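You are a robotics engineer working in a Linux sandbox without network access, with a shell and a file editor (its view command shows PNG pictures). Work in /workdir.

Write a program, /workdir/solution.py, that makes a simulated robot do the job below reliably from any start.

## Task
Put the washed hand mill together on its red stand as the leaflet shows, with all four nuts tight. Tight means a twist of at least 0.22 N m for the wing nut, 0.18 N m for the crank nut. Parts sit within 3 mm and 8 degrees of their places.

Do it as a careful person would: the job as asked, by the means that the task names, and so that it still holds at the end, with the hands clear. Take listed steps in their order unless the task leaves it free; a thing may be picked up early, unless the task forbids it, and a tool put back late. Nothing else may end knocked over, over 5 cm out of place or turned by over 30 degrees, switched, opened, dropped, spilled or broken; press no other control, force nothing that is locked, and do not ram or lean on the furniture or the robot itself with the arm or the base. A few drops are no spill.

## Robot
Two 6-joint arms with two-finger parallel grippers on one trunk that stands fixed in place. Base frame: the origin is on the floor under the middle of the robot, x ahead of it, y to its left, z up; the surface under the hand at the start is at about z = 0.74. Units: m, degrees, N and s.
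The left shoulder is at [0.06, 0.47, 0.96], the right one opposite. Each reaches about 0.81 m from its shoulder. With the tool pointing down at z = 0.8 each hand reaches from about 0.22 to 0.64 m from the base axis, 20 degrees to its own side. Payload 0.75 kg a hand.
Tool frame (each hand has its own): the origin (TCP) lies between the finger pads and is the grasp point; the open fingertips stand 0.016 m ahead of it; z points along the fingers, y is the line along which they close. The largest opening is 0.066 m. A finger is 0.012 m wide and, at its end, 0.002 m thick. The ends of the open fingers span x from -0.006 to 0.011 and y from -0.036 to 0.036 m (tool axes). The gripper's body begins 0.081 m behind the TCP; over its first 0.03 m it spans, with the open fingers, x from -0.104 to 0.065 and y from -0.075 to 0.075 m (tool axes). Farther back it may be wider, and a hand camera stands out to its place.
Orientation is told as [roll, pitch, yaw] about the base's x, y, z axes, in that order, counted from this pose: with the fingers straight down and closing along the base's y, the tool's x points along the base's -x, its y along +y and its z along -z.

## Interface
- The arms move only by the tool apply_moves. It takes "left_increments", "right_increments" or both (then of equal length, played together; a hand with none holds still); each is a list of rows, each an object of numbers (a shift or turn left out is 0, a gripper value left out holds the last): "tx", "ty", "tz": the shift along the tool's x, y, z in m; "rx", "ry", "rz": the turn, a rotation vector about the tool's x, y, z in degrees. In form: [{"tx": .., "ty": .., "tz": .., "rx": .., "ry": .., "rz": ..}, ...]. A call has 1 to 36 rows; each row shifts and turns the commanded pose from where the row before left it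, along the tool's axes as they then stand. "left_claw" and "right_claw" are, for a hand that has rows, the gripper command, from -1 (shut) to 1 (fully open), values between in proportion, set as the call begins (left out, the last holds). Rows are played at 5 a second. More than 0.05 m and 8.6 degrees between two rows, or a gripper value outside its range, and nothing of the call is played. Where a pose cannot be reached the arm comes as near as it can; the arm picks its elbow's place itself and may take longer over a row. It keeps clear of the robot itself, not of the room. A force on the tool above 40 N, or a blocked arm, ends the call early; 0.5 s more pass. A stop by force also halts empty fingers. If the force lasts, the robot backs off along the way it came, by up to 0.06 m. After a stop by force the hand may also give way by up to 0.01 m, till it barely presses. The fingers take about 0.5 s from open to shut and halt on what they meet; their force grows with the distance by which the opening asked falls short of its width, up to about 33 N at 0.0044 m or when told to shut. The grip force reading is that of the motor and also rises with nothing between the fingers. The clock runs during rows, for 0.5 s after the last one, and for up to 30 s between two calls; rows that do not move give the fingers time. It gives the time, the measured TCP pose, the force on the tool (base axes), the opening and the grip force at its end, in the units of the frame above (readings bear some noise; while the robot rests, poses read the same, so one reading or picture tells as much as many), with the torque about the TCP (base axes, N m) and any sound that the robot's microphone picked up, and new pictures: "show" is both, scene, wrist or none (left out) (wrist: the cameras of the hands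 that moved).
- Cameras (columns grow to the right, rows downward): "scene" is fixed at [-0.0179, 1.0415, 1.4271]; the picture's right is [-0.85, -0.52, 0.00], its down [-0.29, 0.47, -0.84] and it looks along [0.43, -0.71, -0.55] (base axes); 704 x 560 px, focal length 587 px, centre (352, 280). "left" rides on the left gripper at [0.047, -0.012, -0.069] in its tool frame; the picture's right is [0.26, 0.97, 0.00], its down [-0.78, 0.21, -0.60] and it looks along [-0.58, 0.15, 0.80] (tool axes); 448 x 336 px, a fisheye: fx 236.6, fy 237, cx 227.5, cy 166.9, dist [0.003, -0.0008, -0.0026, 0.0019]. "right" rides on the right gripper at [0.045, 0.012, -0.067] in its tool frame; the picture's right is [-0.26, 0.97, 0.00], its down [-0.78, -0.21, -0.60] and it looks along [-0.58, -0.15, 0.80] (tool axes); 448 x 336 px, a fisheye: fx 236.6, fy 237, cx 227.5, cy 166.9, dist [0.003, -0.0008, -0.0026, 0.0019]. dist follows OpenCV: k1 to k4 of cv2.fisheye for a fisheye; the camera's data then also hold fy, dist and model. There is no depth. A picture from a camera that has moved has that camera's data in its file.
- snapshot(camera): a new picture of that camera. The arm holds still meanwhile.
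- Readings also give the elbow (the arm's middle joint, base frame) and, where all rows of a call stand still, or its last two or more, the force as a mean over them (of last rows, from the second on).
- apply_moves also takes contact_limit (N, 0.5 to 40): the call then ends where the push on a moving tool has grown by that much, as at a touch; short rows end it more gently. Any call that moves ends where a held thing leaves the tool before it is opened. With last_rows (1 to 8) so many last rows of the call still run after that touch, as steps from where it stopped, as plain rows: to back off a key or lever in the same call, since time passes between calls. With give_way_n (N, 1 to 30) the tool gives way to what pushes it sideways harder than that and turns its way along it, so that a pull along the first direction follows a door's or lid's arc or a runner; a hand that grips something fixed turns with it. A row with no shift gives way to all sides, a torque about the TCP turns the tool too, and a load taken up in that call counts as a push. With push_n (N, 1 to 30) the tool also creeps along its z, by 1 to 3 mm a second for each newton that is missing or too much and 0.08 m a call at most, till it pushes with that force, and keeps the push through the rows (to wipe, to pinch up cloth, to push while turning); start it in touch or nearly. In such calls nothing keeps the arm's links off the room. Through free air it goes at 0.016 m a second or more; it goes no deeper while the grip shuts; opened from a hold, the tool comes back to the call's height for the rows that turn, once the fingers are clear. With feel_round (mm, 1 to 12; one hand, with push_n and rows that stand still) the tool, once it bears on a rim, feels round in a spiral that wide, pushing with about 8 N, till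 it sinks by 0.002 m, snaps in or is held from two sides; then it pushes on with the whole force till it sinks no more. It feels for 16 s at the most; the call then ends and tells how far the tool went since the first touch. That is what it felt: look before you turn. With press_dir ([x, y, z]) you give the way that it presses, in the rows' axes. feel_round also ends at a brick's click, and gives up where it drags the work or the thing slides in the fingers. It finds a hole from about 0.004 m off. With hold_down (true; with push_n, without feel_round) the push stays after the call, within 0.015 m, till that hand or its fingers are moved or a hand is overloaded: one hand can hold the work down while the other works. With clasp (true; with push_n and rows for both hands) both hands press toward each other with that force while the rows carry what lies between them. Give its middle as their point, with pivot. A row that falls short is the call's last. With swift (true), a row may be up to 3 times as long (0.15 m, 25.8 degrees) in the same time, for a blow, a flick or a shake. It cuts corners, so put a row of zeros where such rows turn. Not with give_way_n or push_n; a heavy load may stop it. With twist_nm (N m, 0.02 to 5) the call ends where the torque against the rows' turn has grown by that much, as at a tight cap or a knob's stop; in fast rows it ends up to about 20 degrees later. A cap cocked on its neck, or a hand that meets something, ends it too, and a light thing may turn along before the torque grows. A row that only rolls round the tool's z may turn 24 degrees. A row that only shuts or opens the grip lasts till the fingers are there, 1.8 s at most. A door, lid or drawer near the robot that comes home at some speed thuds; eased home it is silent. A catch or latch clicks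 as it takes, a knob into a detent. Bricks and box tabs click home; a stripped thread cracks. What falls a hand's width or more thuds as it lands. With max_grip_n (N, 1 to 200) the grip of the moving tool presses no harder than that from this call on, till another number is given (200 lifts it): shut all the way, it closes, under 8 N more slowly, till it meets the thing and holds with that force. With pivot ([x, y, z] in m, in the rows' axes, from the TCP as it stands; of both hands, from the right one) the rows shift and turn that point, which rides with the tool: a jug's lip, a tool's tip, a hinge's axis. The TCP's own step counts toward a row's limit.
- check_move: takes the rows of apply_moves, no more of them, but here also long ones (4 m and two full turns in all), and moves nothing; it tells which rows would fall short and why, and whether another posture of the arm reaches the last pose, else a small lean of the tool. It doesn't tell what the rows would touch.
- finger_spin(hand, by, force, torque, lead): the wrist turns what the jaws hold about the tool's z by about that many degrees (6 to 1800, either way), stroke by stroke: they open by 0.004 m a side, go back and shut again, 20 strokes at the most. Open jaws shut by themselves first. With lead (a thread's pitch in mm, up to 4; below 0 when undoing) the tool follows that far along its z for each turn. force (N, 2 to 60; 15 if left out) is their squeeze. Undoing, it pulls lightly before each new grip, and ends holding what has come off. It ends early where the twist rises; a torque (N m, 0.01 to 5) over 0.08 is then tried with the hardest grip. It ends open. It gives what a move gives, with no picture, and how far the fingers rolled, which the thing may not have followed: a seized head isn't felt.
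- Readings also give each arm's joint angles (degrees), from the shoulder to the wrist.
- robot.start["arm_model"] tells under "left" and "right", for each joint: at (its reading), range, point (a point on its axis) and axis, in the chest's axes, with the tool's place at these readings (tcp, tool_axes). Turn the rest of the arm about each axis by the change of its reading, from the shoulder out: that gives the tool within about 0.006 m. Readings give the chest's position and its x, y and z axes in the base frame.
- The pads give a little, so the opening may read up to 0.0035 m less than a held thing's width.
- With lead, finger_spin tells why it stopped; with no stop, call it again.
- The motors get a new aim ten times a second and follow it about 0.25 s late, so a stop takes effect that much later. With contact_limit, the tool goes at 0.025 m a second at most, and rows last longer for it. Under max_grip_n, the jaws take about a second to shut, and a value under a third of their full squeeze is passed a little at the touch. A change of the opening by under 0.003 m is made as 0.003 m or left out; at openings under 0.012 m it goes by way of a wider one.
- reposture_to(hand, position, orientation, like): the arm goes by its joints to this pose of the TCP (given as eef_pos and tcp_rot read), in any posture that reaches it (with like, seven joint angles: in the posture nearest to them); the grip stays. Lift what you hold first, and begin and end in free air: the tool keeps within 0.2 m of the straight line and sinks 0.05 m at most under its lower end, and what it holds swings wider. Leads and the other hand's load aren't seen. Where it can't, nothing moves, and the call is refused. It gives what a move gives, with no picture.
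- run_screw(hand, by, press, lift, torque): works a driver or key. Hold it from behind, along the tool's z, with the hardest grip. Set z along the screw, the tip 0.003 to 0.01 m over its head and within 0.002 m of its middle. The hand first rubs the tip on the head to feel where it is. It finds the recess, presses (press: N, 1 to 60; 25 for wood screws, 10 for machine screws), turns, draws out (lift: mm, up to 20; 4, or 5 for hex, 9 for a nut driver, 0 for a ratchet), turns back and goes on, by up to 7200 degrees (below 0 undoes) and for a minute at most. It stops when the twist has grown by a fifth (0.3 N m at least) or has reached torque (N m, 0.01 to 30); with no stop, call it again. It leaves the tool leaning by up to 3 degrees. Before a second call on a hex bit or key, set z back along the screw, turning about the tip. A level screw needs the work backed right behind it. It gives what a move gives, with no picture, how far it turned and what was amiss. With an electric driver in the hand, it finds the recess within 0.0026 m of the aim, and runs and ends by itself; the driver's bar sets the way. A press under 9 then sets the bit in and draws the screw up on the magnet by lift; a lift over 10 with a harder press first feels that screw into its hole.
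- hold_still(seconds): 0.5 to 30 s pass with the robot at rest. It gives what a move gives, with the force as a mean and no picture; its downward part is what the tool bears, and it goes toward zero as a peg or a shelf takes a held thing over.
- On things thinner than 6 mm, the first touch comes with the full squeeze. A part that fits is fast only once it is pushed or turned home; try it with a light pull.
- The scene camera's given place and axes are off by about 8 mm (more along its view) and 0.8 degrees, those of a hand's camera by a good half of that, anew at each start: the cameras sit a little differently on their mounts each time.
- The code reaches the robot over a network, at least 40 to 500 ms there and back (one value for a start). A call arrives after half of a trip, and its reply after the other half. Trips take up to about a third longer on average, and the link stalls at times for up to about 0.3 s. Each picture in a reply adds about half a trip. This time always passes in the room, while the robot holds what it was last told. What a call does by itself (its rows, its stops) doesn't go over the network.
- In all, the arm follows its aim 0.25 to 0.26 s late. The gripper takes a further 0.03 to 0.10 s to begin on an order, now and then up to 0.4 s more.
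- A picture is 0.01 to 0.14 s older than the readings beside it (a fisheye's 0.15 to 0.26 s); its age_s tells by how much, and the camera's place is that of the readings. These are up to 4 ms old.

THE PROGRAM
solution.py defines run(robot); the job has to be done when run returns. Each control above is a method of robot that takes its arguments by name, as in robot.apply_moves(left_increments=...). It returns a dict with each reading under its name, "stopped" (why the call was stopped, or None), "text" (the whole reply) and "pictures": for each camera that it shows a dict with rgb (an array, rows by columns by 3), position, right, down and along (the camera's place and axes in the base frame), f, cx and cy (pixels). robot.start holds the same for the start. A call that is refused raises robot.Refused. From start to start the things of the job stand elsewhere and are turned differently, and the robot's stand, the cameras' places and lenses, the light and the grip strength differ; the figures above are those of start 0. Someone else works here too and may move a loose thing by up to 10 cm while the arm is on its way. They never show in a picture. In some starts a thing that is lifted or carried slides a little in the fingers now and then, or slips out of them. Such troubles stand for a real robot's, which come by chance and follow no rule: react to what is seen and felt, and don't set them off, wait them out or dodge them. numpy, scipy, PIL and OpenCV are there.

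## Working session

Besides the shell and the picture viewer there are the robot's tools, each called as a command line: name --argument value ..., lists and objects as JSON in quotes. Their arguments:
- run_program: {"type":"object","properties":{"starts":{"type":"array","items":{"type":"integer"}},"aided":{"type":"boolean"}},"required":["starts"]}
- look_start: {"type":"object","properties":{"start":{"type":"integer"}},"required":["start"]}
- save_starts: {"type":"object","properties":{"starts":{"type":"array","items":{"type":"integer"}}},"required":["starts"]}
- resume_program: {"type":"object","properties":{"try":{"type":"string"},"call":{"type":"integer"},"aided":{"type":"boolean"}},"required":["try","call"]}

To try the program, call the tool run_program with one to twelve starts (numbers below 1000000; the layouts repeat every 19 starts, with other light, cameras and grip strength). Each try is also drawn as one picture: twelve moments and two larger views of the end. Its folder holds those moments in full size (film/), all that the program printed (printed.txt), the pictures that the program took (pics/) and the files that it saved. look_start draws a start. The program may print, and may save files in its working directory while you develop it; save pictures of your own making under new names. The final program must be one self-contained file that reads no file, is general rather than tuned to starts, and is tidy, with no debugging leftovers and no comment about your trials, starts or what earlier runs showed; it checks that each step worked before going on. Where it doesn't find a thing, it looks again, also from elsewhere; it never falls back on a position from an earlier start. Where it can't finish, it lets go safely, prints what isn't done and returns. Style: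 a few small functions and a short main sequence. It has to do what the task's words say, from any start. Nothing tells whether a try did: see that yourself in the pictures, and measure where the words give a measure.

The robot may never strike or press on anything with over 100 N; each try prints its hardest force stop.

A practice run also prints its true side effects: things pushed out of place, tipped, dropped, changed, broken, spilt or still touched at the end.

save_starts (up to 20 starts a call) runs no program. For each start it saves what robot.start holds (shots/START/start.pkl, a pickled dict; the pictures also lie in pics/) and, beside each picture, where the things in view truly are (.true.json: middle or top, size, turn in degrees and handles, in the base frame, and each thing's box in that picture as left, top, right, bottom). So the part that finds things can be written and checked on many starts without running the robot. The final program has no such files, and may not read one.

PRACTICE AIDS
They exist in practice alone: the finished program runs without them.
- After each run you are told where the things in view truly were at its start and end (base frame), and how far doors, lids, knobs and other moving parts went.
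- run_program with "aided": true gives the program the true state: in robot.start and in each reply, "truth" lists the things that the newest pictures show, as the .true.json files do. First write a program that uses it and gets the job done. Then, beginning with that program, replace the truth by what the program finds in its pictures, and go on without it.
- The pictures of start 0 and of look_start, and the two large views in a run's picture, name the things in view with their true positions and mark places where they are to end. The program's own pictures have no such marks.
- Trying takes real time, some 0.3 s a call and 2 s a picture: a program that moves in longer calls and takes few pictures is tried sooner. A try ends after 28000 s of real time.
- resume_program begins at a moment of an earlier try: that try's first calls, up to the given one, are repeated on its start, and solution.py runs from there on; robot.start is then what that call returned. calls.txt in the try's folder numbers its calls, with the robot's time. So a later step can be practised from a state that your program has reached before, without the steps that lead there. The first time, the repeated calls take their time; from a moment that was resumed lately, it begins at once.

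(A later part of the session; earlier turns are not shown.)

run_program --starts '[125,126,127,128,129,130,131,132,123,118,120,117]' --aided true

```text
start 125: the program ran to its end; ended at 2427 s after 930 calls; force stops 0; side effects: none; picture: runs/022_start125/film.png
truly, at the start (base frame, m): flanged bush middle [0.602, -0.092, 0.754], turned 106.0 degrees; mill shaft middle [0.54, 0.077, 0.825], turned -90.0 degrees; meal sweeper middle [0.289, 0.254, 0.751], turned 7.0 degrees; round grinding plate middle [0.43, 0.416, 0.749], turned -81.0 degrees; feed auger middle [0.294, -0.062, 0.76], turned 151.0 degrees; guard ring middle [0.365, 0.603, 0.76], turned -74.0 degrees; three-eared grinding plate middle [0.585, 0.562, 0.749], turned 0.0 degrees; brass spacer middle [0.287, 0.08, 0.753], turned -127.0 degrees; rubber buffer middle [0.58, 0.148, 0.744], turned -32.0 degrees; brass spacer middle [0.648, 0.115, 0.753], turned 69.0 degrees; rubber buffer middle [0.331, 0.023, 0.744], turned 10.0 degrees; brass spacer middle [0.329, 0.155, 0.753], turned -13.0 degrees; rubber buffer middle [0.359, -0.062, 0.744], turned 150.0 degrees; mill hopper middle [0.52, 0.727, 0.775], turned 171.0 degrees; mill crank middle [0.494, -0.104, 0.77], turned 21.0 degrees; wing nut middle [0.277, 0.152, 0.749], turned -58.0 degrees
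truly, at the end (base frame, m): mill shaft middle [0.451, 0.261, 0.855], turned 154.0 degrees; meal sweeper middle [0.457, 0.252, 0.804], turned 35.0 degrees; round grinding plate middle [0.451, 0.26, 0.825], turned 155.0 degrees; feed auger middle [0.451, 0.261, 0.854], turned 94.0 degrees; guard ring middle [0.452, 0.26, 0.804], turned -93.0 degrees; three-eared grinding plate middle [0.44, 0.278, 0.835], turned 30.0 degrees; brass spacer middle [0.409, 0.331, 0.813], turned -108.0 degrees; rubber buffer middle [0.409, 0.188, 0.837], turned -11.0 degrees; rubber buffer middle [0.409, 0.331, 0.837], turned 56.0 degrees; brass spacer middle [0.532, 0.259, 0.813], turned -12.0 degrees; rubber buffer middle [0.532, 0.261, 0.837], turned 104.0 degrees; mill hopper middle [0.45, 0.261, 0.868], turned 128.0 degrees; mill crank middle [0.452, 0.217, 0.942], turned -88.0 degrees; wing nut middle [0.532, 0.26, 0.853], turned -28.0 degrees; wing nut middle [0.409, 0.189, 0.853], turned -42.0 degrees; wing nut middle [0.409, 0.331, 0.853], turned -25.0 degrees
The mill is put together and its four nuts are tight.

start 126: the program ran to its end; ended at 2281 s after 829 calls; force stops 0; side effects: none; picture: runs/022_start126/film.png
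truly, at the start (base frame, m): flanged bush middle [0.632, 0.278, 0.754], turned -53.0 degrees; mill shaft middle [0.54, 0.077, 0.825], turned -90.0 degrees; meal sweeper middle [0.501, -0.218, 0.751], turned 46.0 degrees; round grinding plate middle [0.405, 0.417, 0.749], turned -22.0 degrees; feed auger middle [0.576, 0.185, 0.76], turned 5.0 degrees; guard ring middle [0.33, 0.604, 0.76], turned 176.0 degrees; three-eared grinding plate middle [0.558, 0.531, 0.749], turned 90.0 degrees; brass spacer middle [0.417, -0.029, 0.753], turned -24.0 degrees; rubber buffer middle [0.348, 0.141, 0.744], turned 2.0 degrees; brass spacer middle [0.311, 0.304, 0.753], turned 104.0 degrees; rubber buffer middle [0.388, -0.261, 0.744], turned -133.0 degrees; brass spacer middle [0.268, -0.066, 0.753], turned -127.0 degrees; rubber buffer middle [0.316, -0.232, 0.744], turned -4.0 degrees; mill hopper middle [0.508, 0.779, 0.775], turned -142.0 degrees; mill crank middle [0.53, -0.107, 0.77], turned -9.0 degrees; wing nut middle [0.345, 0.08, 0.749], turned 50.0 degrees
truly, at the end (base frame, m): mill shaft middle [0.451, 0.26, 0.855], turned -88.0 degrees; meal sweeper middle [0.455, 0.271, 0.804], turned 157.0 degrees; round grinding plate middle [0.451, 0.26, 0.825], turned -28.0 degrees; feed auger middle [0.45, 0.26, 0.854], turned -31.0 degrees; guard ring middle [0.452, 0.26, 0.804], turned -92.0 degrees; three-eared grinding plate middle [0.441, 0.278, 0.835], turned 30.0 degrees; brass spacer middle [0.531, 0.26, 0.813], turned -97.0 degrees; rubber buffer middle [0.531, 0.26, 0.837], turned 68.0 degrees; brass spacer middle [0.408, 0.189, 0.813], turned 31.0 degrees; rubber buffer middle [0.388, -0.261, 0.744], turned -133.0 degrees; brass spacer middle [0.409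, 0.331, 0.813], turned -33.0 degrees; rubber buffer middle [0.316, -0.232, 0.744], turned -4.0 degrees; mill hopper middle [0.508, 0.779, 0.775], turned -142.0 degrees; mill crank middle [0.53, -0.107, 0.77], turned -9.0 degrees; wing nut middle [0.345, 0.08, 0.749], turned 50.0 degrees; wing nut middle [0.409, 0.147, 0.749], turned -139.0 degrees
Starting over, as the left arm was stopped (stopped in row 8 (left hand): the held thing left the tool; the commanded pose is now the measured one).
Starting over, as the buffer cannot be made out.
Starting over, as the buffer cannot be made out.
Starting over, as the buffer cannot be made out.
Starting over, as the buffer cannot be made out.
Starting over, as the buffer cannot be made out.
Starting over, as the buffer cannot be made out.
Starting over, as the buffer cannot be made out.
Starting over, as the buffer cannot be made out.
Starting over, as the buffer cannot be made out.
Stopped, as the buffer could not be put in its place. Not in place: buffer, buffer, wing nut, wing nut, wing nut, hopper, crank, crank nut

start 127: the program ran to its end; ended at 2508 s after 1081 calls; force stops 0; side effects: none; picture: runs/022_start127/film.png
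truly, at the start (base frame, m): flanged bush middle [0.317, -0.246, 0.754], turned 2.0 degrees; mill shaft middle [0.54, -0.023, 0.825], turned -90.0 degrees; meal sweeper middle [0.402, -0.082, 0.751], turned 171.0 degrees; round grinding plate middle [0.352, 0.392, 0.749], turned -76.0 degrees; feed auger middle [0.607, -0.082, 0.76], turned 41.0 degrees; guard ring middle [0.464, 0.606, 0.76], turned 86.0 degrees; three-eared grinding plate middle [0.547, 0.367, 0.749], turned 142.0 degrees; brass spacer middle [0.274, -0.075, 0.753], turned -65.0 degrees; rubber buffer middle [0.421, -0.27, 0.744], turned -117.0 degrees; brass spacer middle [0.387, -0.323, 0.753], turned 120.0 degrees; rubber buffer middle [0.59, -0.154, 0.744], turned -91.0 degrees; brass spacer middle [0.27, 0.091, 0.753], turned -42.0 degrees; rubber buffer middle [0.476, -0.303, 0.744], turned -4.0 degrees; mill hopper middle [0.644, 0.594, 0.775], turned 112.0 degrees; mill crank middle [0.611, 0.024, 0.77], turned -83.0 degrees; wing nut middle [0.334, 0.104, 0.749], turned 70.0 degrees
truly, at the end (base frame, m): mill shaft middle [0.45, 0.16, 0.855], turned -147.0 degrees; meal sweeper middle [0.456, 0.17, 0.804], turned 153.0 degrees; round grinding plate middle [0.45, 0.16, 0.825], turned 34.0 degrees; feed auger middle [0.45, 0.16, 0.854], turned 155.0 degrees; guard ring middle [0.454, 0.16, 0.804], turned -90.0 degrees; three-eared grinding plate middle [0.441, 0.142, 0.835], turned 150.0 degrees; brass spacer middle [0.41, 0.231, 0.813], turned 13.0 degrees; rubber buffer middle [0.532, 0.161, 0.837], turned -96.0 degrees; brass spacer middle [0.532, 0.16, 0.813], turned 71.0 degrees; rubber buffer middle [0.41, 0.089, 0.837], turned -62.0 degrees; brass spacer middle [0.409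, 0.089, 0.813], turned -43.0 degrees; rubber buffer middle [0.408, 0.231, 0.837], turned 61.0 degrees; mill hopper middle [0.451, 0.159, 0.868], turned 65.0 degrees; mill crank middle [0.45, 0.116, 0.942], turned -90.0 degrees; wing nut middle [0.409, 0.231, 0.853], turned -41.0 degrees; wing nut middle [0.532, 0.16, 0.853], turned 138.0 degrees
Starting over, as the left arm was stopped (stopped in row 11 (left hand): the held thing left the tool; the commanded pose is now the measured one).
The mill is put together and its four nuts are tight.

start 128: the program ran to its end; ended at 2548 s after 1181 calls; force stops 2, the hardest at 40 N; side effects: none; picture: runs/022_start128/film.png
truly, at the start (base frame, m): flanged bush middle [0.612, -0.146, 0.754], turned -160.0 degrees; mill shaft middle [0.54, -0.023, 0.825], turned -90.0 degrees; meal sweeper middle [0.626, 0.095, 0.751], turned 10.0 degrees; round grinding plate middle [0.335, 0.346, 0.749], turned -51.0 degrees; feed auger middle [0.283, -0.092, 0.76], turned 27.0 degrees; guard ring middle [0.357, 0.538, 0.76], turned 169.0 degrees; three-eared grinding plate middle [0.586, 0.345, 0.749], turned 107.0 degrees; brass spacer middle [0.618, -0.016, 0.753], turned -177.0 degrees; rubber buffer middle [0.402, -0.069, 0.744], turned -71.0 degrees; brass spacer middle [0.352, -0.146, 0.753], turned -149.0 degrees; rubber buffer middle [0.275, 0.033, 0.744], turned -1.0 degrees; brass spacer middle [0.345, -0.032, 0.753], turned -55.0 degrees; rubber buffer middle [0.61, -0.213, 0.744], turned -136.0 degrees; mill hopper middle [0.56, 0.662, 0.775], turned -132.0 degrees; mill crank middle [0.471, -0.006, 0.77], turned 65.0 degrees; wing nut middle [0.275, 0.122, 0.749], turned -6.0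 degrees
truly, at the end (base frame, m): guard ring middle [0.452, 0.16, 0.804], turned -91.0 degrees; three-eared grinding plate middle [0.441, 0.177, 0.835], turned 30.0 degrees; rubber buffer middle [0.532, 0.161, 0.837], turned -119.0 degrees; brass spacer middle [0.532, 0.16, 0.813], turned 172.0 degrees; brass spacer middle [0.408, 0.089, 0.813], turned -39.0 degrees; rubber buffer middle [0.409, 0.088, 0.837], turned -111.0 degrees; mill hopper middle [0.56, 0.662, 0.775], turned -132.0 degrees; wing nut middle [0.275, 0.122, 0.749], turned -6.0 degrees; wing nut middle [0.368, 0.322, 0.748], turned 58.0 degrees; wing nut middle [0.532, 0.16, 0.853], turned 138.0 degrees; crank nut middle [0.417, -0.158, 0.749], turned 46.0 degrees
Starting over, as the left arm was stopped (stopped in row 6 (left hand): the arm was blocked; the commanded pose is now the measured one).
Starting over, as the left arm was stopped (stopped in row 36 (left hand): the held thing left the tool; the commanded pose is now the measured one).
Starting over, as the wing nut cannot be taken as it lies.
Starting over, as the wing nut cannot be taken as it lies.
Starting over, as the wing nut cannot be taken as it lies.
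Starting over, as the wing nut cannot be taken as it lies.
Starting over, as the left arm was stopped (stopped in row 6 (left hand): the held thing left the tool; the commanded pose is now the measured one).
Starting over, as the left arm was stopped (stopped in row 9 (left hand): the held thing left the tool; the commanded pose is now the measured one).
Starting over, as the left arm was stopped (stopped in row 1 (left hand): the force on the tool passed its limit at 40 N (the readings are from after the stop); the commanded pose is now the measured one).
Starting over, as the left arm was stopped (stopped in row 1 (left hand): the force on the tool passed its limit at 40 N (the readings are from after the stop); the commanded pose is now the measured one).
Stopped, as the wing nut could not be put in its place. Not in place: wing nut, wing nut, hopper, crank, crank nut

start 129: the program ran to its end; ended at 870 s after 308 calls; force stops 0; side effects: none; picture: runs/022_start129/film.png
truly, at the start (base frame, m): flanged bush middle [0.353, -0.024, 0.754], turned 90.0 degrees; mill shaft middle [0.59, 0.027, 0.825], turned -90.0 degrees; meal sweeper middle [0.449, 0.042, 0.751], turned 17.0 degrees; round grinding plate middle [0.365, 0.509, 0.749], turned 113.0 degrees; feed auger middle [0.351, -0.165, 0.76], turned 172.0 degrees; guard ring middle [0.506, 0.675, 0.76], turned 174.0 degrees; three-eared grinding plate middle [0.617, 0.465, 0.749], turned -6.0 degrees; brass spacer middle [0.481, -0.122, 0.753], turned -9.0 degrees; rubber buffer middle [0.524, -0.101, 0.744], turned 122.0 degrees; brass spacer middle [0.704, 0.184, 0.753], turned 155.0 degrees; rubber buffer middle [0.492, -0.315, 0.744], turned -126.0 degrees; brass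 spacer middle [0.354, 0.254, 0.753], turned 31.0 degrees; rubber buffer middle [0.397, -0.034, 0.744], turned -93.0 degrees; mill hopper middle [0.698, 0.65, 0.775], turned 132.0 degrees; mill crank middle [0.708, -0.117, 0.77], turned 105.0 degrees; wing nut middle [0.479, 0.409, 0.749], turned -143.0 degrees
truly, at the end (base frame, m): flanged bush middle [0.5, 0.211, 0.786], turned 160.0 degrees; mill shaft middle [0.581, 0.125, 0.755], turned 76.0 degrees; meal sweeper middle [0.449, 0.042, 0.751], turned 17.0 degrees; round grinding plate middle [0.365, 0.509, 0.749], turned 113.0 degrees; feed auger middle [0.351, -0.165, 0.76], turned 172.0 degrees; guard ring middle [0.506, 0.675, 0.76], turned 174.0 degrees; three-eared grinding plate middle [0.617, 0.465, 0.749], turned -6.0 degrees; brass spacer middle [0.481, -0.122, 0.753], turned -9.0 degrees; rubber buffer middle [0.524, -0.101, 0.744], turned 122.0 degrees; rubber buffer middle [0.492, -0.315, 0.744], turned -126.0 degrees; brass spacer middle [0.354, 0.254, 0.753], turned 31.0 degrees; rubber buffer middle [0.397, -0.034, 0.744], turned -93.0 degrees; mill hopper middle [0.698, 0.65, 0.775], turned 132.0 degrees; mill crank middle [0.708, -0.117, 0.77], turned 105.0 degrees; wing nut middle [0.479, 0.409, 0.749], turned -143.0 degrees; wing nut middle [0.353, -0.105, 0.749], turned -77.0 degrees
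Starting over, as the left arm was stopped (stopped in row 3 (left hand): the held thing left the tool; the commanded pose is now the measured one).
Starting over, as the left arm was stopped (stopped in row 4 (left hand): the held thing left the tool; the commanded pose is now the measured one).
Starting over, as the shaft does not go into its place.
Stopped, as the shaft is nowhere to be seen. Not in place: shaft, sweeper, round plate, auger, guard, spacer, spacer, spacer, eared plate, buffer, buffer, buffer, wing nut, wing nut, wing nut, hopper, crank, crank nut

start 130: the program ran to its end; ended at 331 s after 127 calls; force stops 0; side effects: pm shaft is still touched; picture: runs/022_start130/film.png
truly, at the start (base frame, m): flanged bush middle [0.335, -0.313, 0.754], turned 12.0 degrees; mill shaft middle [0.54, -0.023, 0.825], turned -90.0 degrees; meal sweeper middle [0.653, -0.22, 0.751], turned -174.0 degrees; round grinding plate middle [0.294, 0.335, 0.749], turned -87.0 degrees; feed auger middle [0.366, -0.036, 0.76], turned 42.0 degrees; guard ring middle [0.368, 0.517, 0.76], turned -170.0 degrees; three-eared grinding plate middle [0.59, 0.386, 0.749], turned -26.0 degrees; brass spacer middle [0.622, 0.201, 0.753], turned -67.0 degrees; rubber buffer middle [0.612, 0.151, 0.744], turned 129.0 degrees; brass spacer middle [0.461, -0.11, 0.753], turned -138.0 degrees; rubber buffer middle [0.483, 0.037, 0.744], turned 56.0 degrees; brass spacer middle [0.451, -0.049, 0.753], turned 53.0 degrees; rubber buffer middle [0.529, -0.188, 0.744], turned 155.0 degrees; mill hopper middle [0.573, 0.63, 0.775], turned 15.0 degrees; mill crank middle [0.27, -0.16, 0.77], turned -87.0 degrees; wing nut middle [0.347, 0.117, 0.749], turned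 41.0 degrees
truly, at the end (base frame, m): flanged bush middle [0.45, 0.16, 0.786], turned 22.0 degrees; mill shaft middle [0.306, 0.613, 1.0], turned -30.0 degrees; meal sweeper middle [0.653, -0.22, 0.751], turned -174.0 degrees; round grinding plate middle [0.294, 0.335, 0.749], turned -87.0 degrees; feed auger middle [0.366, -0.036, 0.76], turned 42.0 degrees; guard ring middle [0.368, 0.517, 0.76], turned -170.0 degrees; three-eared grinding plate middle [0.59, 0.386, 0.749], turned -26.0 degrees; brass spacer middle [0.622, 0.201, 0.753], turned -67.0 degrees; rubber buffer middle [0.612, 0.151, 0.744], turned 129.0 degrees; brass spacer middle [0.461, -0.11, 0.753], turned -138.0 degrees; rubber buffer middle [0.483, 0.037, 0.744], turned 56.0 degrees; brass spacer middle [0.451, -0.049, 0.753], turned 53.0 degrees; rubber buffer middle [0.529, -0.188, 0.744], turned 155.0 degrees; mill hopper middle [0.573, 0.63, 0.775], turned 15.0 degrees; mill crank middle [0.27, -0.16, 0.77], turned -87.0 degrees; wing nut middle [0.347, 0.117, 0.749], turned 41.0 degrees
Starting over, as the left arm was stopped (stopped in row 5 (left hand): the arm was blocked; the commanded pose is now the measured one).
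Stopped, as the left arm cannot reach that far. Not in place: shaft, sweeper, round plate, auger, guard, spacer, spacer, spacer, eared plate, buffer, buffer, buffer, wing nut, wing nut, wing nut, hopper, crank, crank nut

start 131: the program ran to its end; ended at 2248 s after 938 calls; force stops 0; side effects: none; picture: runs/022_start131/film.png
truly, at the start (base frame, m): flanged bush middle [0.298, -0.086, 0.754], turned -123.0 degrees; mill shaft middle [0.59, 0.027, 0.825], turned -90.0 degrees; meal sweeper middle [0.52, 0.012, 0.751], turned -92.0 degrees; round grinding plate middle [0.375, 0.404, 0.749], turned -107.0 degrees; feed auger middle [0.656, 0.169, 0.76], turned -48.0 degrees; guard ring middle [0.402, 0.614, 0.76], turned -125.0 degrees; three-eared grinding plate middle [0.601, 0.425, 0.749], turned -171.0 degrees; brass spacer middle [0.327, 0.122, 0.753], turned -60.0 degrees; rubber buffer middle [0.348, -0.184, 0.744], turned -54.0 degrees; brass spacer middle [0.411, 0.31, 0.753], turned 6.0 degrees; rubber buffer middle [0.385, -0.096, 0.744], turned 135.0 degrees; brass spacer middle [0.371, 0.143, 0.753], turned -179.0 degrees; rubber buffer middle [0.381, -0.028, 0.744], turned -133.0 degrees; mill hopper middle [0.608, 0.622, 0.775], turned -177.0 degrees; mill crank middle [0.701, -0.178, 0.77], turned 0.0 degrees; wing nut middle [0.637, 0.258, 0.749], turned -36.0 degrees
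truly, at the end (base frame, m): mill shaft middle [0.5, 0.21, 0.855], turned 32.0 degrees; round grinding plate middle [0.5, 0.21, 0.825], turned -84.0 degrees; feed auger middle [0.5, 0.21, 0.854], turned 32.0 degrees; guard ring middle [0.502, 0.21, 0.804], turned -90.0 degrees; three-eared grinding plate middle [0.49, 0.193, 0.835], turned 150.0 degrees; brass spacer middle [0.582, 0.21, 0.813], turned -29.0 degrees; rubber buffer middle [0.459, 0.281, 0.837], turned -2.0 degrees; brass spacer middle [0.459, 0.139, 0.813], turned 175.0 degrees; rubber buffer middle [0.581, 0.21, 0.837], turned 109.0 degrees; brass spacer middle [0.459, 0.281, 0.813], turned -40.0 degrees; rubber buffer middle [0.458, 0.14, 0.837], turned -90.0 degrees; mill hopper middle [0.501, 0.21, 0.868], turned 116.0 degrees; mill crank middle [0.499, 0.165, 0.942], turned -90.0 degrees; wing nut middle [0.459, 0.139, 0.853], turned 136.0 degrees; wing nut middle [0.582, 0.21, 0.853], turned -115.0 degrees; wing nut middle [0.459, 0.281, 0.853], turned -36.0 degrees
The mill is put together and its four nuts are tight.

start 132: the program ran to its end; ended at 963 s after 460 calls; force stops 0; side effects: pm auger is still touched; picture: runs/022_start132/film.png
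truly, at the start (base frame, m): flanged bush middle [0.558, 0.168, 0.754], turned -118.0 degrees; mill shaft middle [0.54, 0.077, 0.825], turned -90.0 degrees; meal sweeper middle [0.416, 0.08, 0.751], turned 79.0 degrees; round grinding plate middle [0.295, 0.283, 0.749], turned -39.0 degrees; feed auger middle [0.461, -0.235, 0.76], turned 90.0 degrees; guard ring middle [0.397, 0.702, 0.76], turned 26.0 degrees; three-eared grinding plate middle [0.455, 0.471, 0.749], turned 19.0 degrees; brass spacer middle [0.352, -0.107, 0.753], turned -138.0 degrees; rubber buffer middle [0.636, 0.203, 0.744], turned -86.0 degrees; brass spacer middle [0.27, -0.081, 0.753], turned -117.0 degrees; rubber buffer middle [0.585, -0.182, 0.744], turned 100.0 degrees; brass spacer middle [0.366, -0.212, 0.753], turned 72.0 degrees; rubber buffer middle [0.452, -0.285, 0.744], turned -165.0 degrees; mill hopper middle [0.574, 0.755, 0.775], turned 169.0 degrees; mill crank middle [0.483, -0.114, 0.77], turned 61.0 degrees; wing nut middle [0.302, 0.475, 0.749], turned -42.0 degrees
truly, at the end (base frame, m): mill shaft middle [0.45, 0.259, 0.856], turned -72.0 degrees; meal sweeper middle [0.453, 0.271, 0.805], turned 168.0 degrees; round grinding plate middle [0.451, 0.259, 0.825], turned -71.0 degrees; feed auger middle [0.321, 0.624, 1.036], turned -133.0 degrees; guard ring middle [0.397, 0.702, 0.76], turned 26.0 degrees; three-eared grinding plate middle [0.455, 0.471, 0.749], turned 19.0 degrees; brass spacer middle [0.352, -0.107, 0.753], turned -138.0 degrees; rubber buffer middle [0.636, 0.203, 0.744], turned -86.0 degrees; brass spacer middle [0.27, -0.081, 0.753], turned -117.0 degrees; rubber buffer middle [0.585, -0.182, 0.744], turned 100.0 degrees; rubber buffer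 middle [0.452, -0.285, 0.744], turned -165.0 degrees; mill hopper middle [0.574, 0.755, 0.775], turned 169.0 degrees; mill crank middle [0.483, -0.114, 0.77], turned 61.0 degrees; wing nut middle [0.302, 0.475, 0.749], turned -42.0 degrees; wing nut middle [0.626, 0.271, 0.749], turned 177.0 degrees; wing nut middle [0.389, -0.055, 0.749], turned -26.0 degrees
Starting over, as the auger does not go into its place.
Starting over, as the auger does not go into its place.
Starting over, as the left arm cannot reach that far.
Stopped, as the left arm cannot reach that far. Not in place: auger, guard, spacer, spacer, spacer, eared plate, buffer, buffer, buffer, wing nut, wing nut, wing nut, hopper, crank, crank nut

start 123: the program ran to its end; ended at 545 s after 187 calls; force stops 1, the hardest at 42 N; side effects: none; picture: runs/022_start123/film.png
truly, at the start (base frame, m): flanged bush middle [0.329, -0.406, 0.754], turned -171.0 degrees; mill shaft middle [0.54, -0.223, 0.825], turned -90.0 degrees; meal sweeper middle [0.587, -0.078, 0.751], turned -122.0 degrees; round grinding plate middle [0.304, 0.036, 0.749], turned 61.0 degrees; feed auger middle [0.402, -0.299, 0.76], turned 30.0 degrees; guard ring middle [0.37, 0.436, 0.76], turned -156.0 degrees; three-eared grinding plate middle [0.562, 0.219, 0.749], turned -160.0 degrees; brass spacer middle [0.478, -0.28, 0.753], turned 28.0 degrees; rubber buffer middle [0.389, -0.225, 0.744], turned 89.0 degrees; brass spacer middle [0.379, -0.378, 0.753], turned 37.0 degrees; rubber buffer middle [0.272, -0.405, 0.744], turned 158.0 degrees; brass spacer middle [0.349, -0.55, 0.753], turned 11.0 degrees; rubber buffer middle [0.636, -0.232, 0.744], turned 158.0 degrees; mill hopper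 middle [0.551, 0.447, 0.775], turned -127.0 degrees; mill crank middle [0.477, -0.415, 0.77], turned 154.0 degrees; wing nut middle [0.412, 0.07, 0.749], turned 74.0 degrees
truly, at the end (base frame, m): mill shaft middle [0.362, -0.106, 0.776], turned -59.0 degrees; meal sweeper middle [0.587, -0.078, 0.751], turned -122.0 degrees; round grinding plate middle [0.304, 0.036, 0.749], turned 61.0 degrees; feed auger middle [0.402, -0.299, 0.76], turned 30.0 degrees; guard ring middle [0.37, 0.436, 0.76], turned -156.0 degrees; three-eared grinding plate middle [0.562, 0.219, 0.749], turned -160.0 degrees; brass spacer middle [0.478, -0.28, 0.753], turned 28.0 degrees; rubber buffer middle [0.389, -0.225, 0.744], turned 89.0 degrees; brass spacer middle [0.379, -0.378, 0.753], turned 37.0 degrees; rubber buffer middle [0.272, -0.405, 0.744], turned 158.0 degrees; brass spacer middle [0.349, -0.55, 0.753], turned 11.0 degrees; rubber buffer middle [0.636, -0.232, 0.744], turned 158.0 degrees; mill hopper middle [0.551, 0.447, 0.775], turned -127.0 degrees; mill crank middle [0.477, -0.415, 0.77], turned 154.0 degrees; wing nut middle [0.319, 0.277, 0.749], turned -74.0 degrees; wing nut middle [0.475, -0.196, 0.749], turned -140.0 degrees
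Starting over, as the right arm was stopped (stopped in row 8 (right hand): the force on the tool passed its limit at 42 N (the readings are from after the stop); the commanded pose is now the measured one).
Stopped, as the shaft is nowhere to be seen. Not in place: shaft, sweeper, round plate, auger, guard, spacer, spacer, spacer, eared plate, buffer, buffer, buffer, wing nut, wing nut, wing nut, hopper, crank, crank nut

start 118: the program ran to its end; ended at 496 s after 184 calls; force stops 0; side effects: none; picture: runs/022_start118/film.png
truly, at the start (base frame, m): flanged bush middle [0.604, -0.242, 0.754], turned -138.0 degrees; mill shaft middle [0.54, -0.023, 0.825], turned -90.0 degrees; meal sweeper middle [0.407, -0.009, 0.751], turned -147.0 degrees; round grinding plate middle [0.624, 0.203, 0.749], turned 4.0 degrees; feed auger middle [0.344, -0.184, 0.76], turned -74.0 degrees; guard ring middle [0.328, 0.573, 0.76], turned 76.0 degrees; three-eared grinding plate middle [0.489, 0.358, 0.749], turned -1.0 degrees; brass spacer middle [0.323, -0.118, 0.753], turned -90.0 degrees; rubber buffer middle [0.418, -0.262, 0.744], turned 12.0 degrees; brass spacer middle [0.304, -0.318, 0.753], turned -21.0 degrees; rubber buffer middle [0.621, -0.278, 0.744], turned 23.0 degrees; brass spacer middle [0.324, 0.136, 0.753], turned 97.0 degrees; rubber buffer middle [0.621, -0.079, 0.744], turned -96.0 degrees; mill hopper middle [0.62, 0.54, 0.775], turned 121.0 degrees; mill crank middle [0.486, -0.157, 0.77], turned 147.0 degrees; wing nut middle [0.459, 0.473, 0.749], turned 143.0 degrees
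truly, at the end (base frame, m): flanged bush middle [0.489, 0.087, 0.762], turned -60.0 degrees; mill shaft middle [0.54, -0.023, 0.825], turned -90.0 degrees; meal sweeper middle [0.407, -0.009, 0.751], turned -147.0 degrees; round grinding plate middle [0.624, 0.203, 0.749], turned 4.0 degrees; feed auger middle [0.344, -0.184, 0.76], turned -74.0 degrees; guard ring middle [0.328, 0.573, 0.76], turned 76.0 degrees; three-eared grinding plate middle [0.489, 0.358, 0.749], turned -1.0 degrees; brass spacer middle [0.323, -0.118, 0.753], turned -90.0 degrees; rubber buffer middle [0.418, -0.262, 0.744], turned 12.0 degrees; brass spacer middle [0.304, -0.318, 0.753], turned -21.0 degrees; rubber buffer middle [0.621, -0.278, 0.744], turned 23.0 degrees; brass spacer middle [0.324, 0.136, 0.753], turned 97.0 degrees; rubber buffer middle [0.621, -0.079, 0.744], turned -96.0 degrees; mill hopper middle [0.62, 0.54, 0.775], turned 121.0 degrees; mill crank middle [0.486, -0.157, 0.77], turned 147.0 degrees; wing nut middle [0.459, 0.473, 0.749], turned 143.0 degrees
Starting over, as the left arm was stopped (stopped in row 8 (left hand): the held thing left the tool; the commanded pose is now the measured one).
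Stopped, as the bush is nowhere to be seen. Not in place: bush, shaft, sweeper, round plate, auger, guard, spacer, spacer, spacer, eared plate, buffer, buffer, buffer, wing nut, wing nut, wing nut, hopper, crank, crank nut

start 120: the program ran to its end; ended at 781 s after 294 calls; force stops 0; side effects: none; picture: runs/022_start120/film.png
truly, at the start (base frame, m): flanged bush middle [0.416, -0.079, 0.754], turned -40.0 degrees; mill shaft middle [0.59, 0.027, 0.825], turned -90.0 degrees; meal sweeper middle [0.448, 0.039, 0.751], turned 16.0 degrees; round grinding plate middle [0.378, 0.374, 0.749], turned -133.0 degrees; feed auger middle [0.308, 0.209, 0.76], turned -29.0 degrees; guard ring middle [0.391, 0.564, 0.76], turned 106.0 degrees; three-eared grinding plate middle [0.56, 0.445, 0.749], turned -90.0 degrees; brass spacer middle [0.639, 0.054, 0.753], turned 27.0 degrees; rubber buffer middle [0.353, -0.121, 0.744], turned -120.0 degrees; brass spacer middle [0.674, 0.108, 0.753], turned 27.0 degrees; rubber buffer middle [0.437, -0.141, 0.744], turned 29.0 degrees; brass spacer middle [0.531, -0.008, 0.753], turned 55.0 degrees; rubber buffer middle [0.622, -0.103, 0.744], turned 3.0 degrees; mill hopper middle [0.596, 0.612, 0.775], turned 165.0 degrees; mill crank middle [0.552, -0.187, 0.77], turned 156.0 degrees; wing nut middle [0.596, 0.123, 0.749], turned 127.0 degrees
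truly, at the end (base frame, m): flanged bush middle [0.5, 0.21, 0.786], turned 33.0 degrees; mill shaft middle [0.601, 0.021, 0.852], turned -90.0 degrees; meal sweeper middle [0.448, 0.039, 0.751], turned 16.0 degrees; round grinding plate middle [0.378, 0.374, 0.749], turned -133.0 degrees; feed auger middle [0.308, 0.209, 0.76], turned -29.0 degrees; guard ring middle [0.391, 0.564, 0.76], turned 106.0 degrees; three-eared grinding plate middle [0.56, 0.445, 0.749], turned -90.0 degrees; brass spacer middle [0.355, -0.012, 0.753], turned -12.0 degrees; rubber buffer middle [0.353, -0.121, 0.744], turned -120.0 degrees; brass spacer middle [0.674, 0.108, 0.753], turned 27.0 degrees; rubber buffer middle [0.437, -0.141, 0.744], turned 29.0 degrees; brass spacer middle [0.531, -0.008, 0.753], turned 55.0 degrees; rubber buffer middle [0.622, -0.103, 0.744], turned 3.0 degrees; mill hopper middle [0.596, 0.612, 0.775], turned 165.0 degrees; mill crank middle [0.552, -0.187, 0.77], turned 156.0 degrees; wing nut middle [0.338, 0.11, 0.749], turned 151.0 degrees
Starting over, as the bush is not where it was.
Starting over, as the shaft does not go into its place.
Stopped, as the shaft is nowhere to be seen. Not in place: shaft, sweeper, round plate, auger, guard, spacer, spacer, spacer, eared plate, buffer, buffer, buffer, wing nut, wing nut, wing nut, hopper, crank, crank nut

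start 117: the program ran to its end; ended at 1020 s after 428 calls; force stops 0; side effects: pm auger on the floor; picture: runs/022_start117/film.png
truly, at the start (base frame, m): flanged bush middle [0.286, -0.011, 0.754], turned 162.0 degrees; mill shaft middle [0.54, 0.177, 0.825], turned -90.0 degrees; meal sweeper middle [0.597, 0.252, 0.751], turned -175.0 degrees; round grinding plate middle [0.348, 0.624, 0.749], turned 66.0 degrees; feed auger middle [0.6, 0.375, 0.76], turned 155.0 degrees; guard ring middle [0.387, 0.816, 0.76], turned 146.0 degrees; three-eared grinding plate middle [0.539, 0.627, 0.749], turned -16.0 degrees; brass spacer middle [0.288, 0.164, 0.753], turned 20.0 degrees; rubber buffer middle [0.49, 0.028, 0.744], turned -73.0 degrees; brass spacer middle [0.354, -0.029, 0.753], turned 120.0 degrees; rubber buffer middle [0.306, 0.029, 0.744], turned -72.0 degrees; brass spacer middle [0.471, 0.21, 0.753], turned -161.0 degrees; rubber buffer middle [0.609, -0.072, 0.744], turned -106.0 degrees; mill hopper middle [0.549, 0.823, 0.775], turned -178.0 degrees; mill crank middle [0.511, -0.1, 0.77], turned -163.0 degrees; wing nut middle [0.291, 0.428, 0.749], turned 115.0 degrees
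truly, at the end (base frame, m): mill shaft middle [0.45, 0.36, 0.855], turned -30.0 degrees; meal sweeper middle [0.439, 0.361, 0.804], turned -91.0 degrees; round grinding plate middle [0.45, 0.36, 0.825], turned 95.0 degrees; guard ring middle [0.387, 0.816, 0.76], turned 146.0 degrees; three-eared grinding plate middle [0.539, 0.627, 0.749], turned -16.0 degrees; brass spacer middle [0.288, 0.164, 0.753], turned 20.0 degrees; rubber buffer middle [0.49, 0.028, 0.744], turned -73.0 degrees; brass spacer middle [0.354, -0.029, 0.753], turned 120.0 degrees; rubber buffer middle [0.306, 0.029, 0.744], turned -72.0 degrees; brass spacer middle [0.471, 0.21, 0.753], turned -161.0 degrees; rubber buffer middle [0.609, -0.072, 0.744], turned -106.0 degrees; mill hopper middle [0.549, 0.823, 0.775], turned -178.0 degrees; mill crank middle [0.511, -0.1, 0.77], turned -163.0 degrees; wing nut middle [0.291, 0.428, 0.749], turned 115.0 degrees; wing nut middle [0.378, 0.269, 0.749], turned 162.0 degrees; wing nut middle [0.421, 0.193, 0.749], turned 106.0 degrees
Starting over, as the auger does not go into its place.
Stopped, as the auger is nowhere to be seen. Not in place: auger, guard, spacer, spacer, spacer, eared plate, buffer, buffer, buffer, wing nut, wing nut, wing nut, hopper, crank, crank nut
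```

```bash
cd /workdir && ls runs | tail -15 && wc -l src/*.py
```

```text
021_start97
021_start98
021_start99
022_start117
022_start118
022_start120
022_start123
022_start125
022_start126
022_start127
022_start128
022_start129
022_start130
022_start131
022_start132
   90 src/a_geometry.py
  180 src/b_arm.py
  169 src/c_view.py
  108 src/d_shape.py
   49 src/e_models.py
   71 src/f_fit.py
  190 src/g_find.py
  197 src/h_plan.py
  266 src/i_bench.py
  437 src/j_mill.py
 1757 total
```

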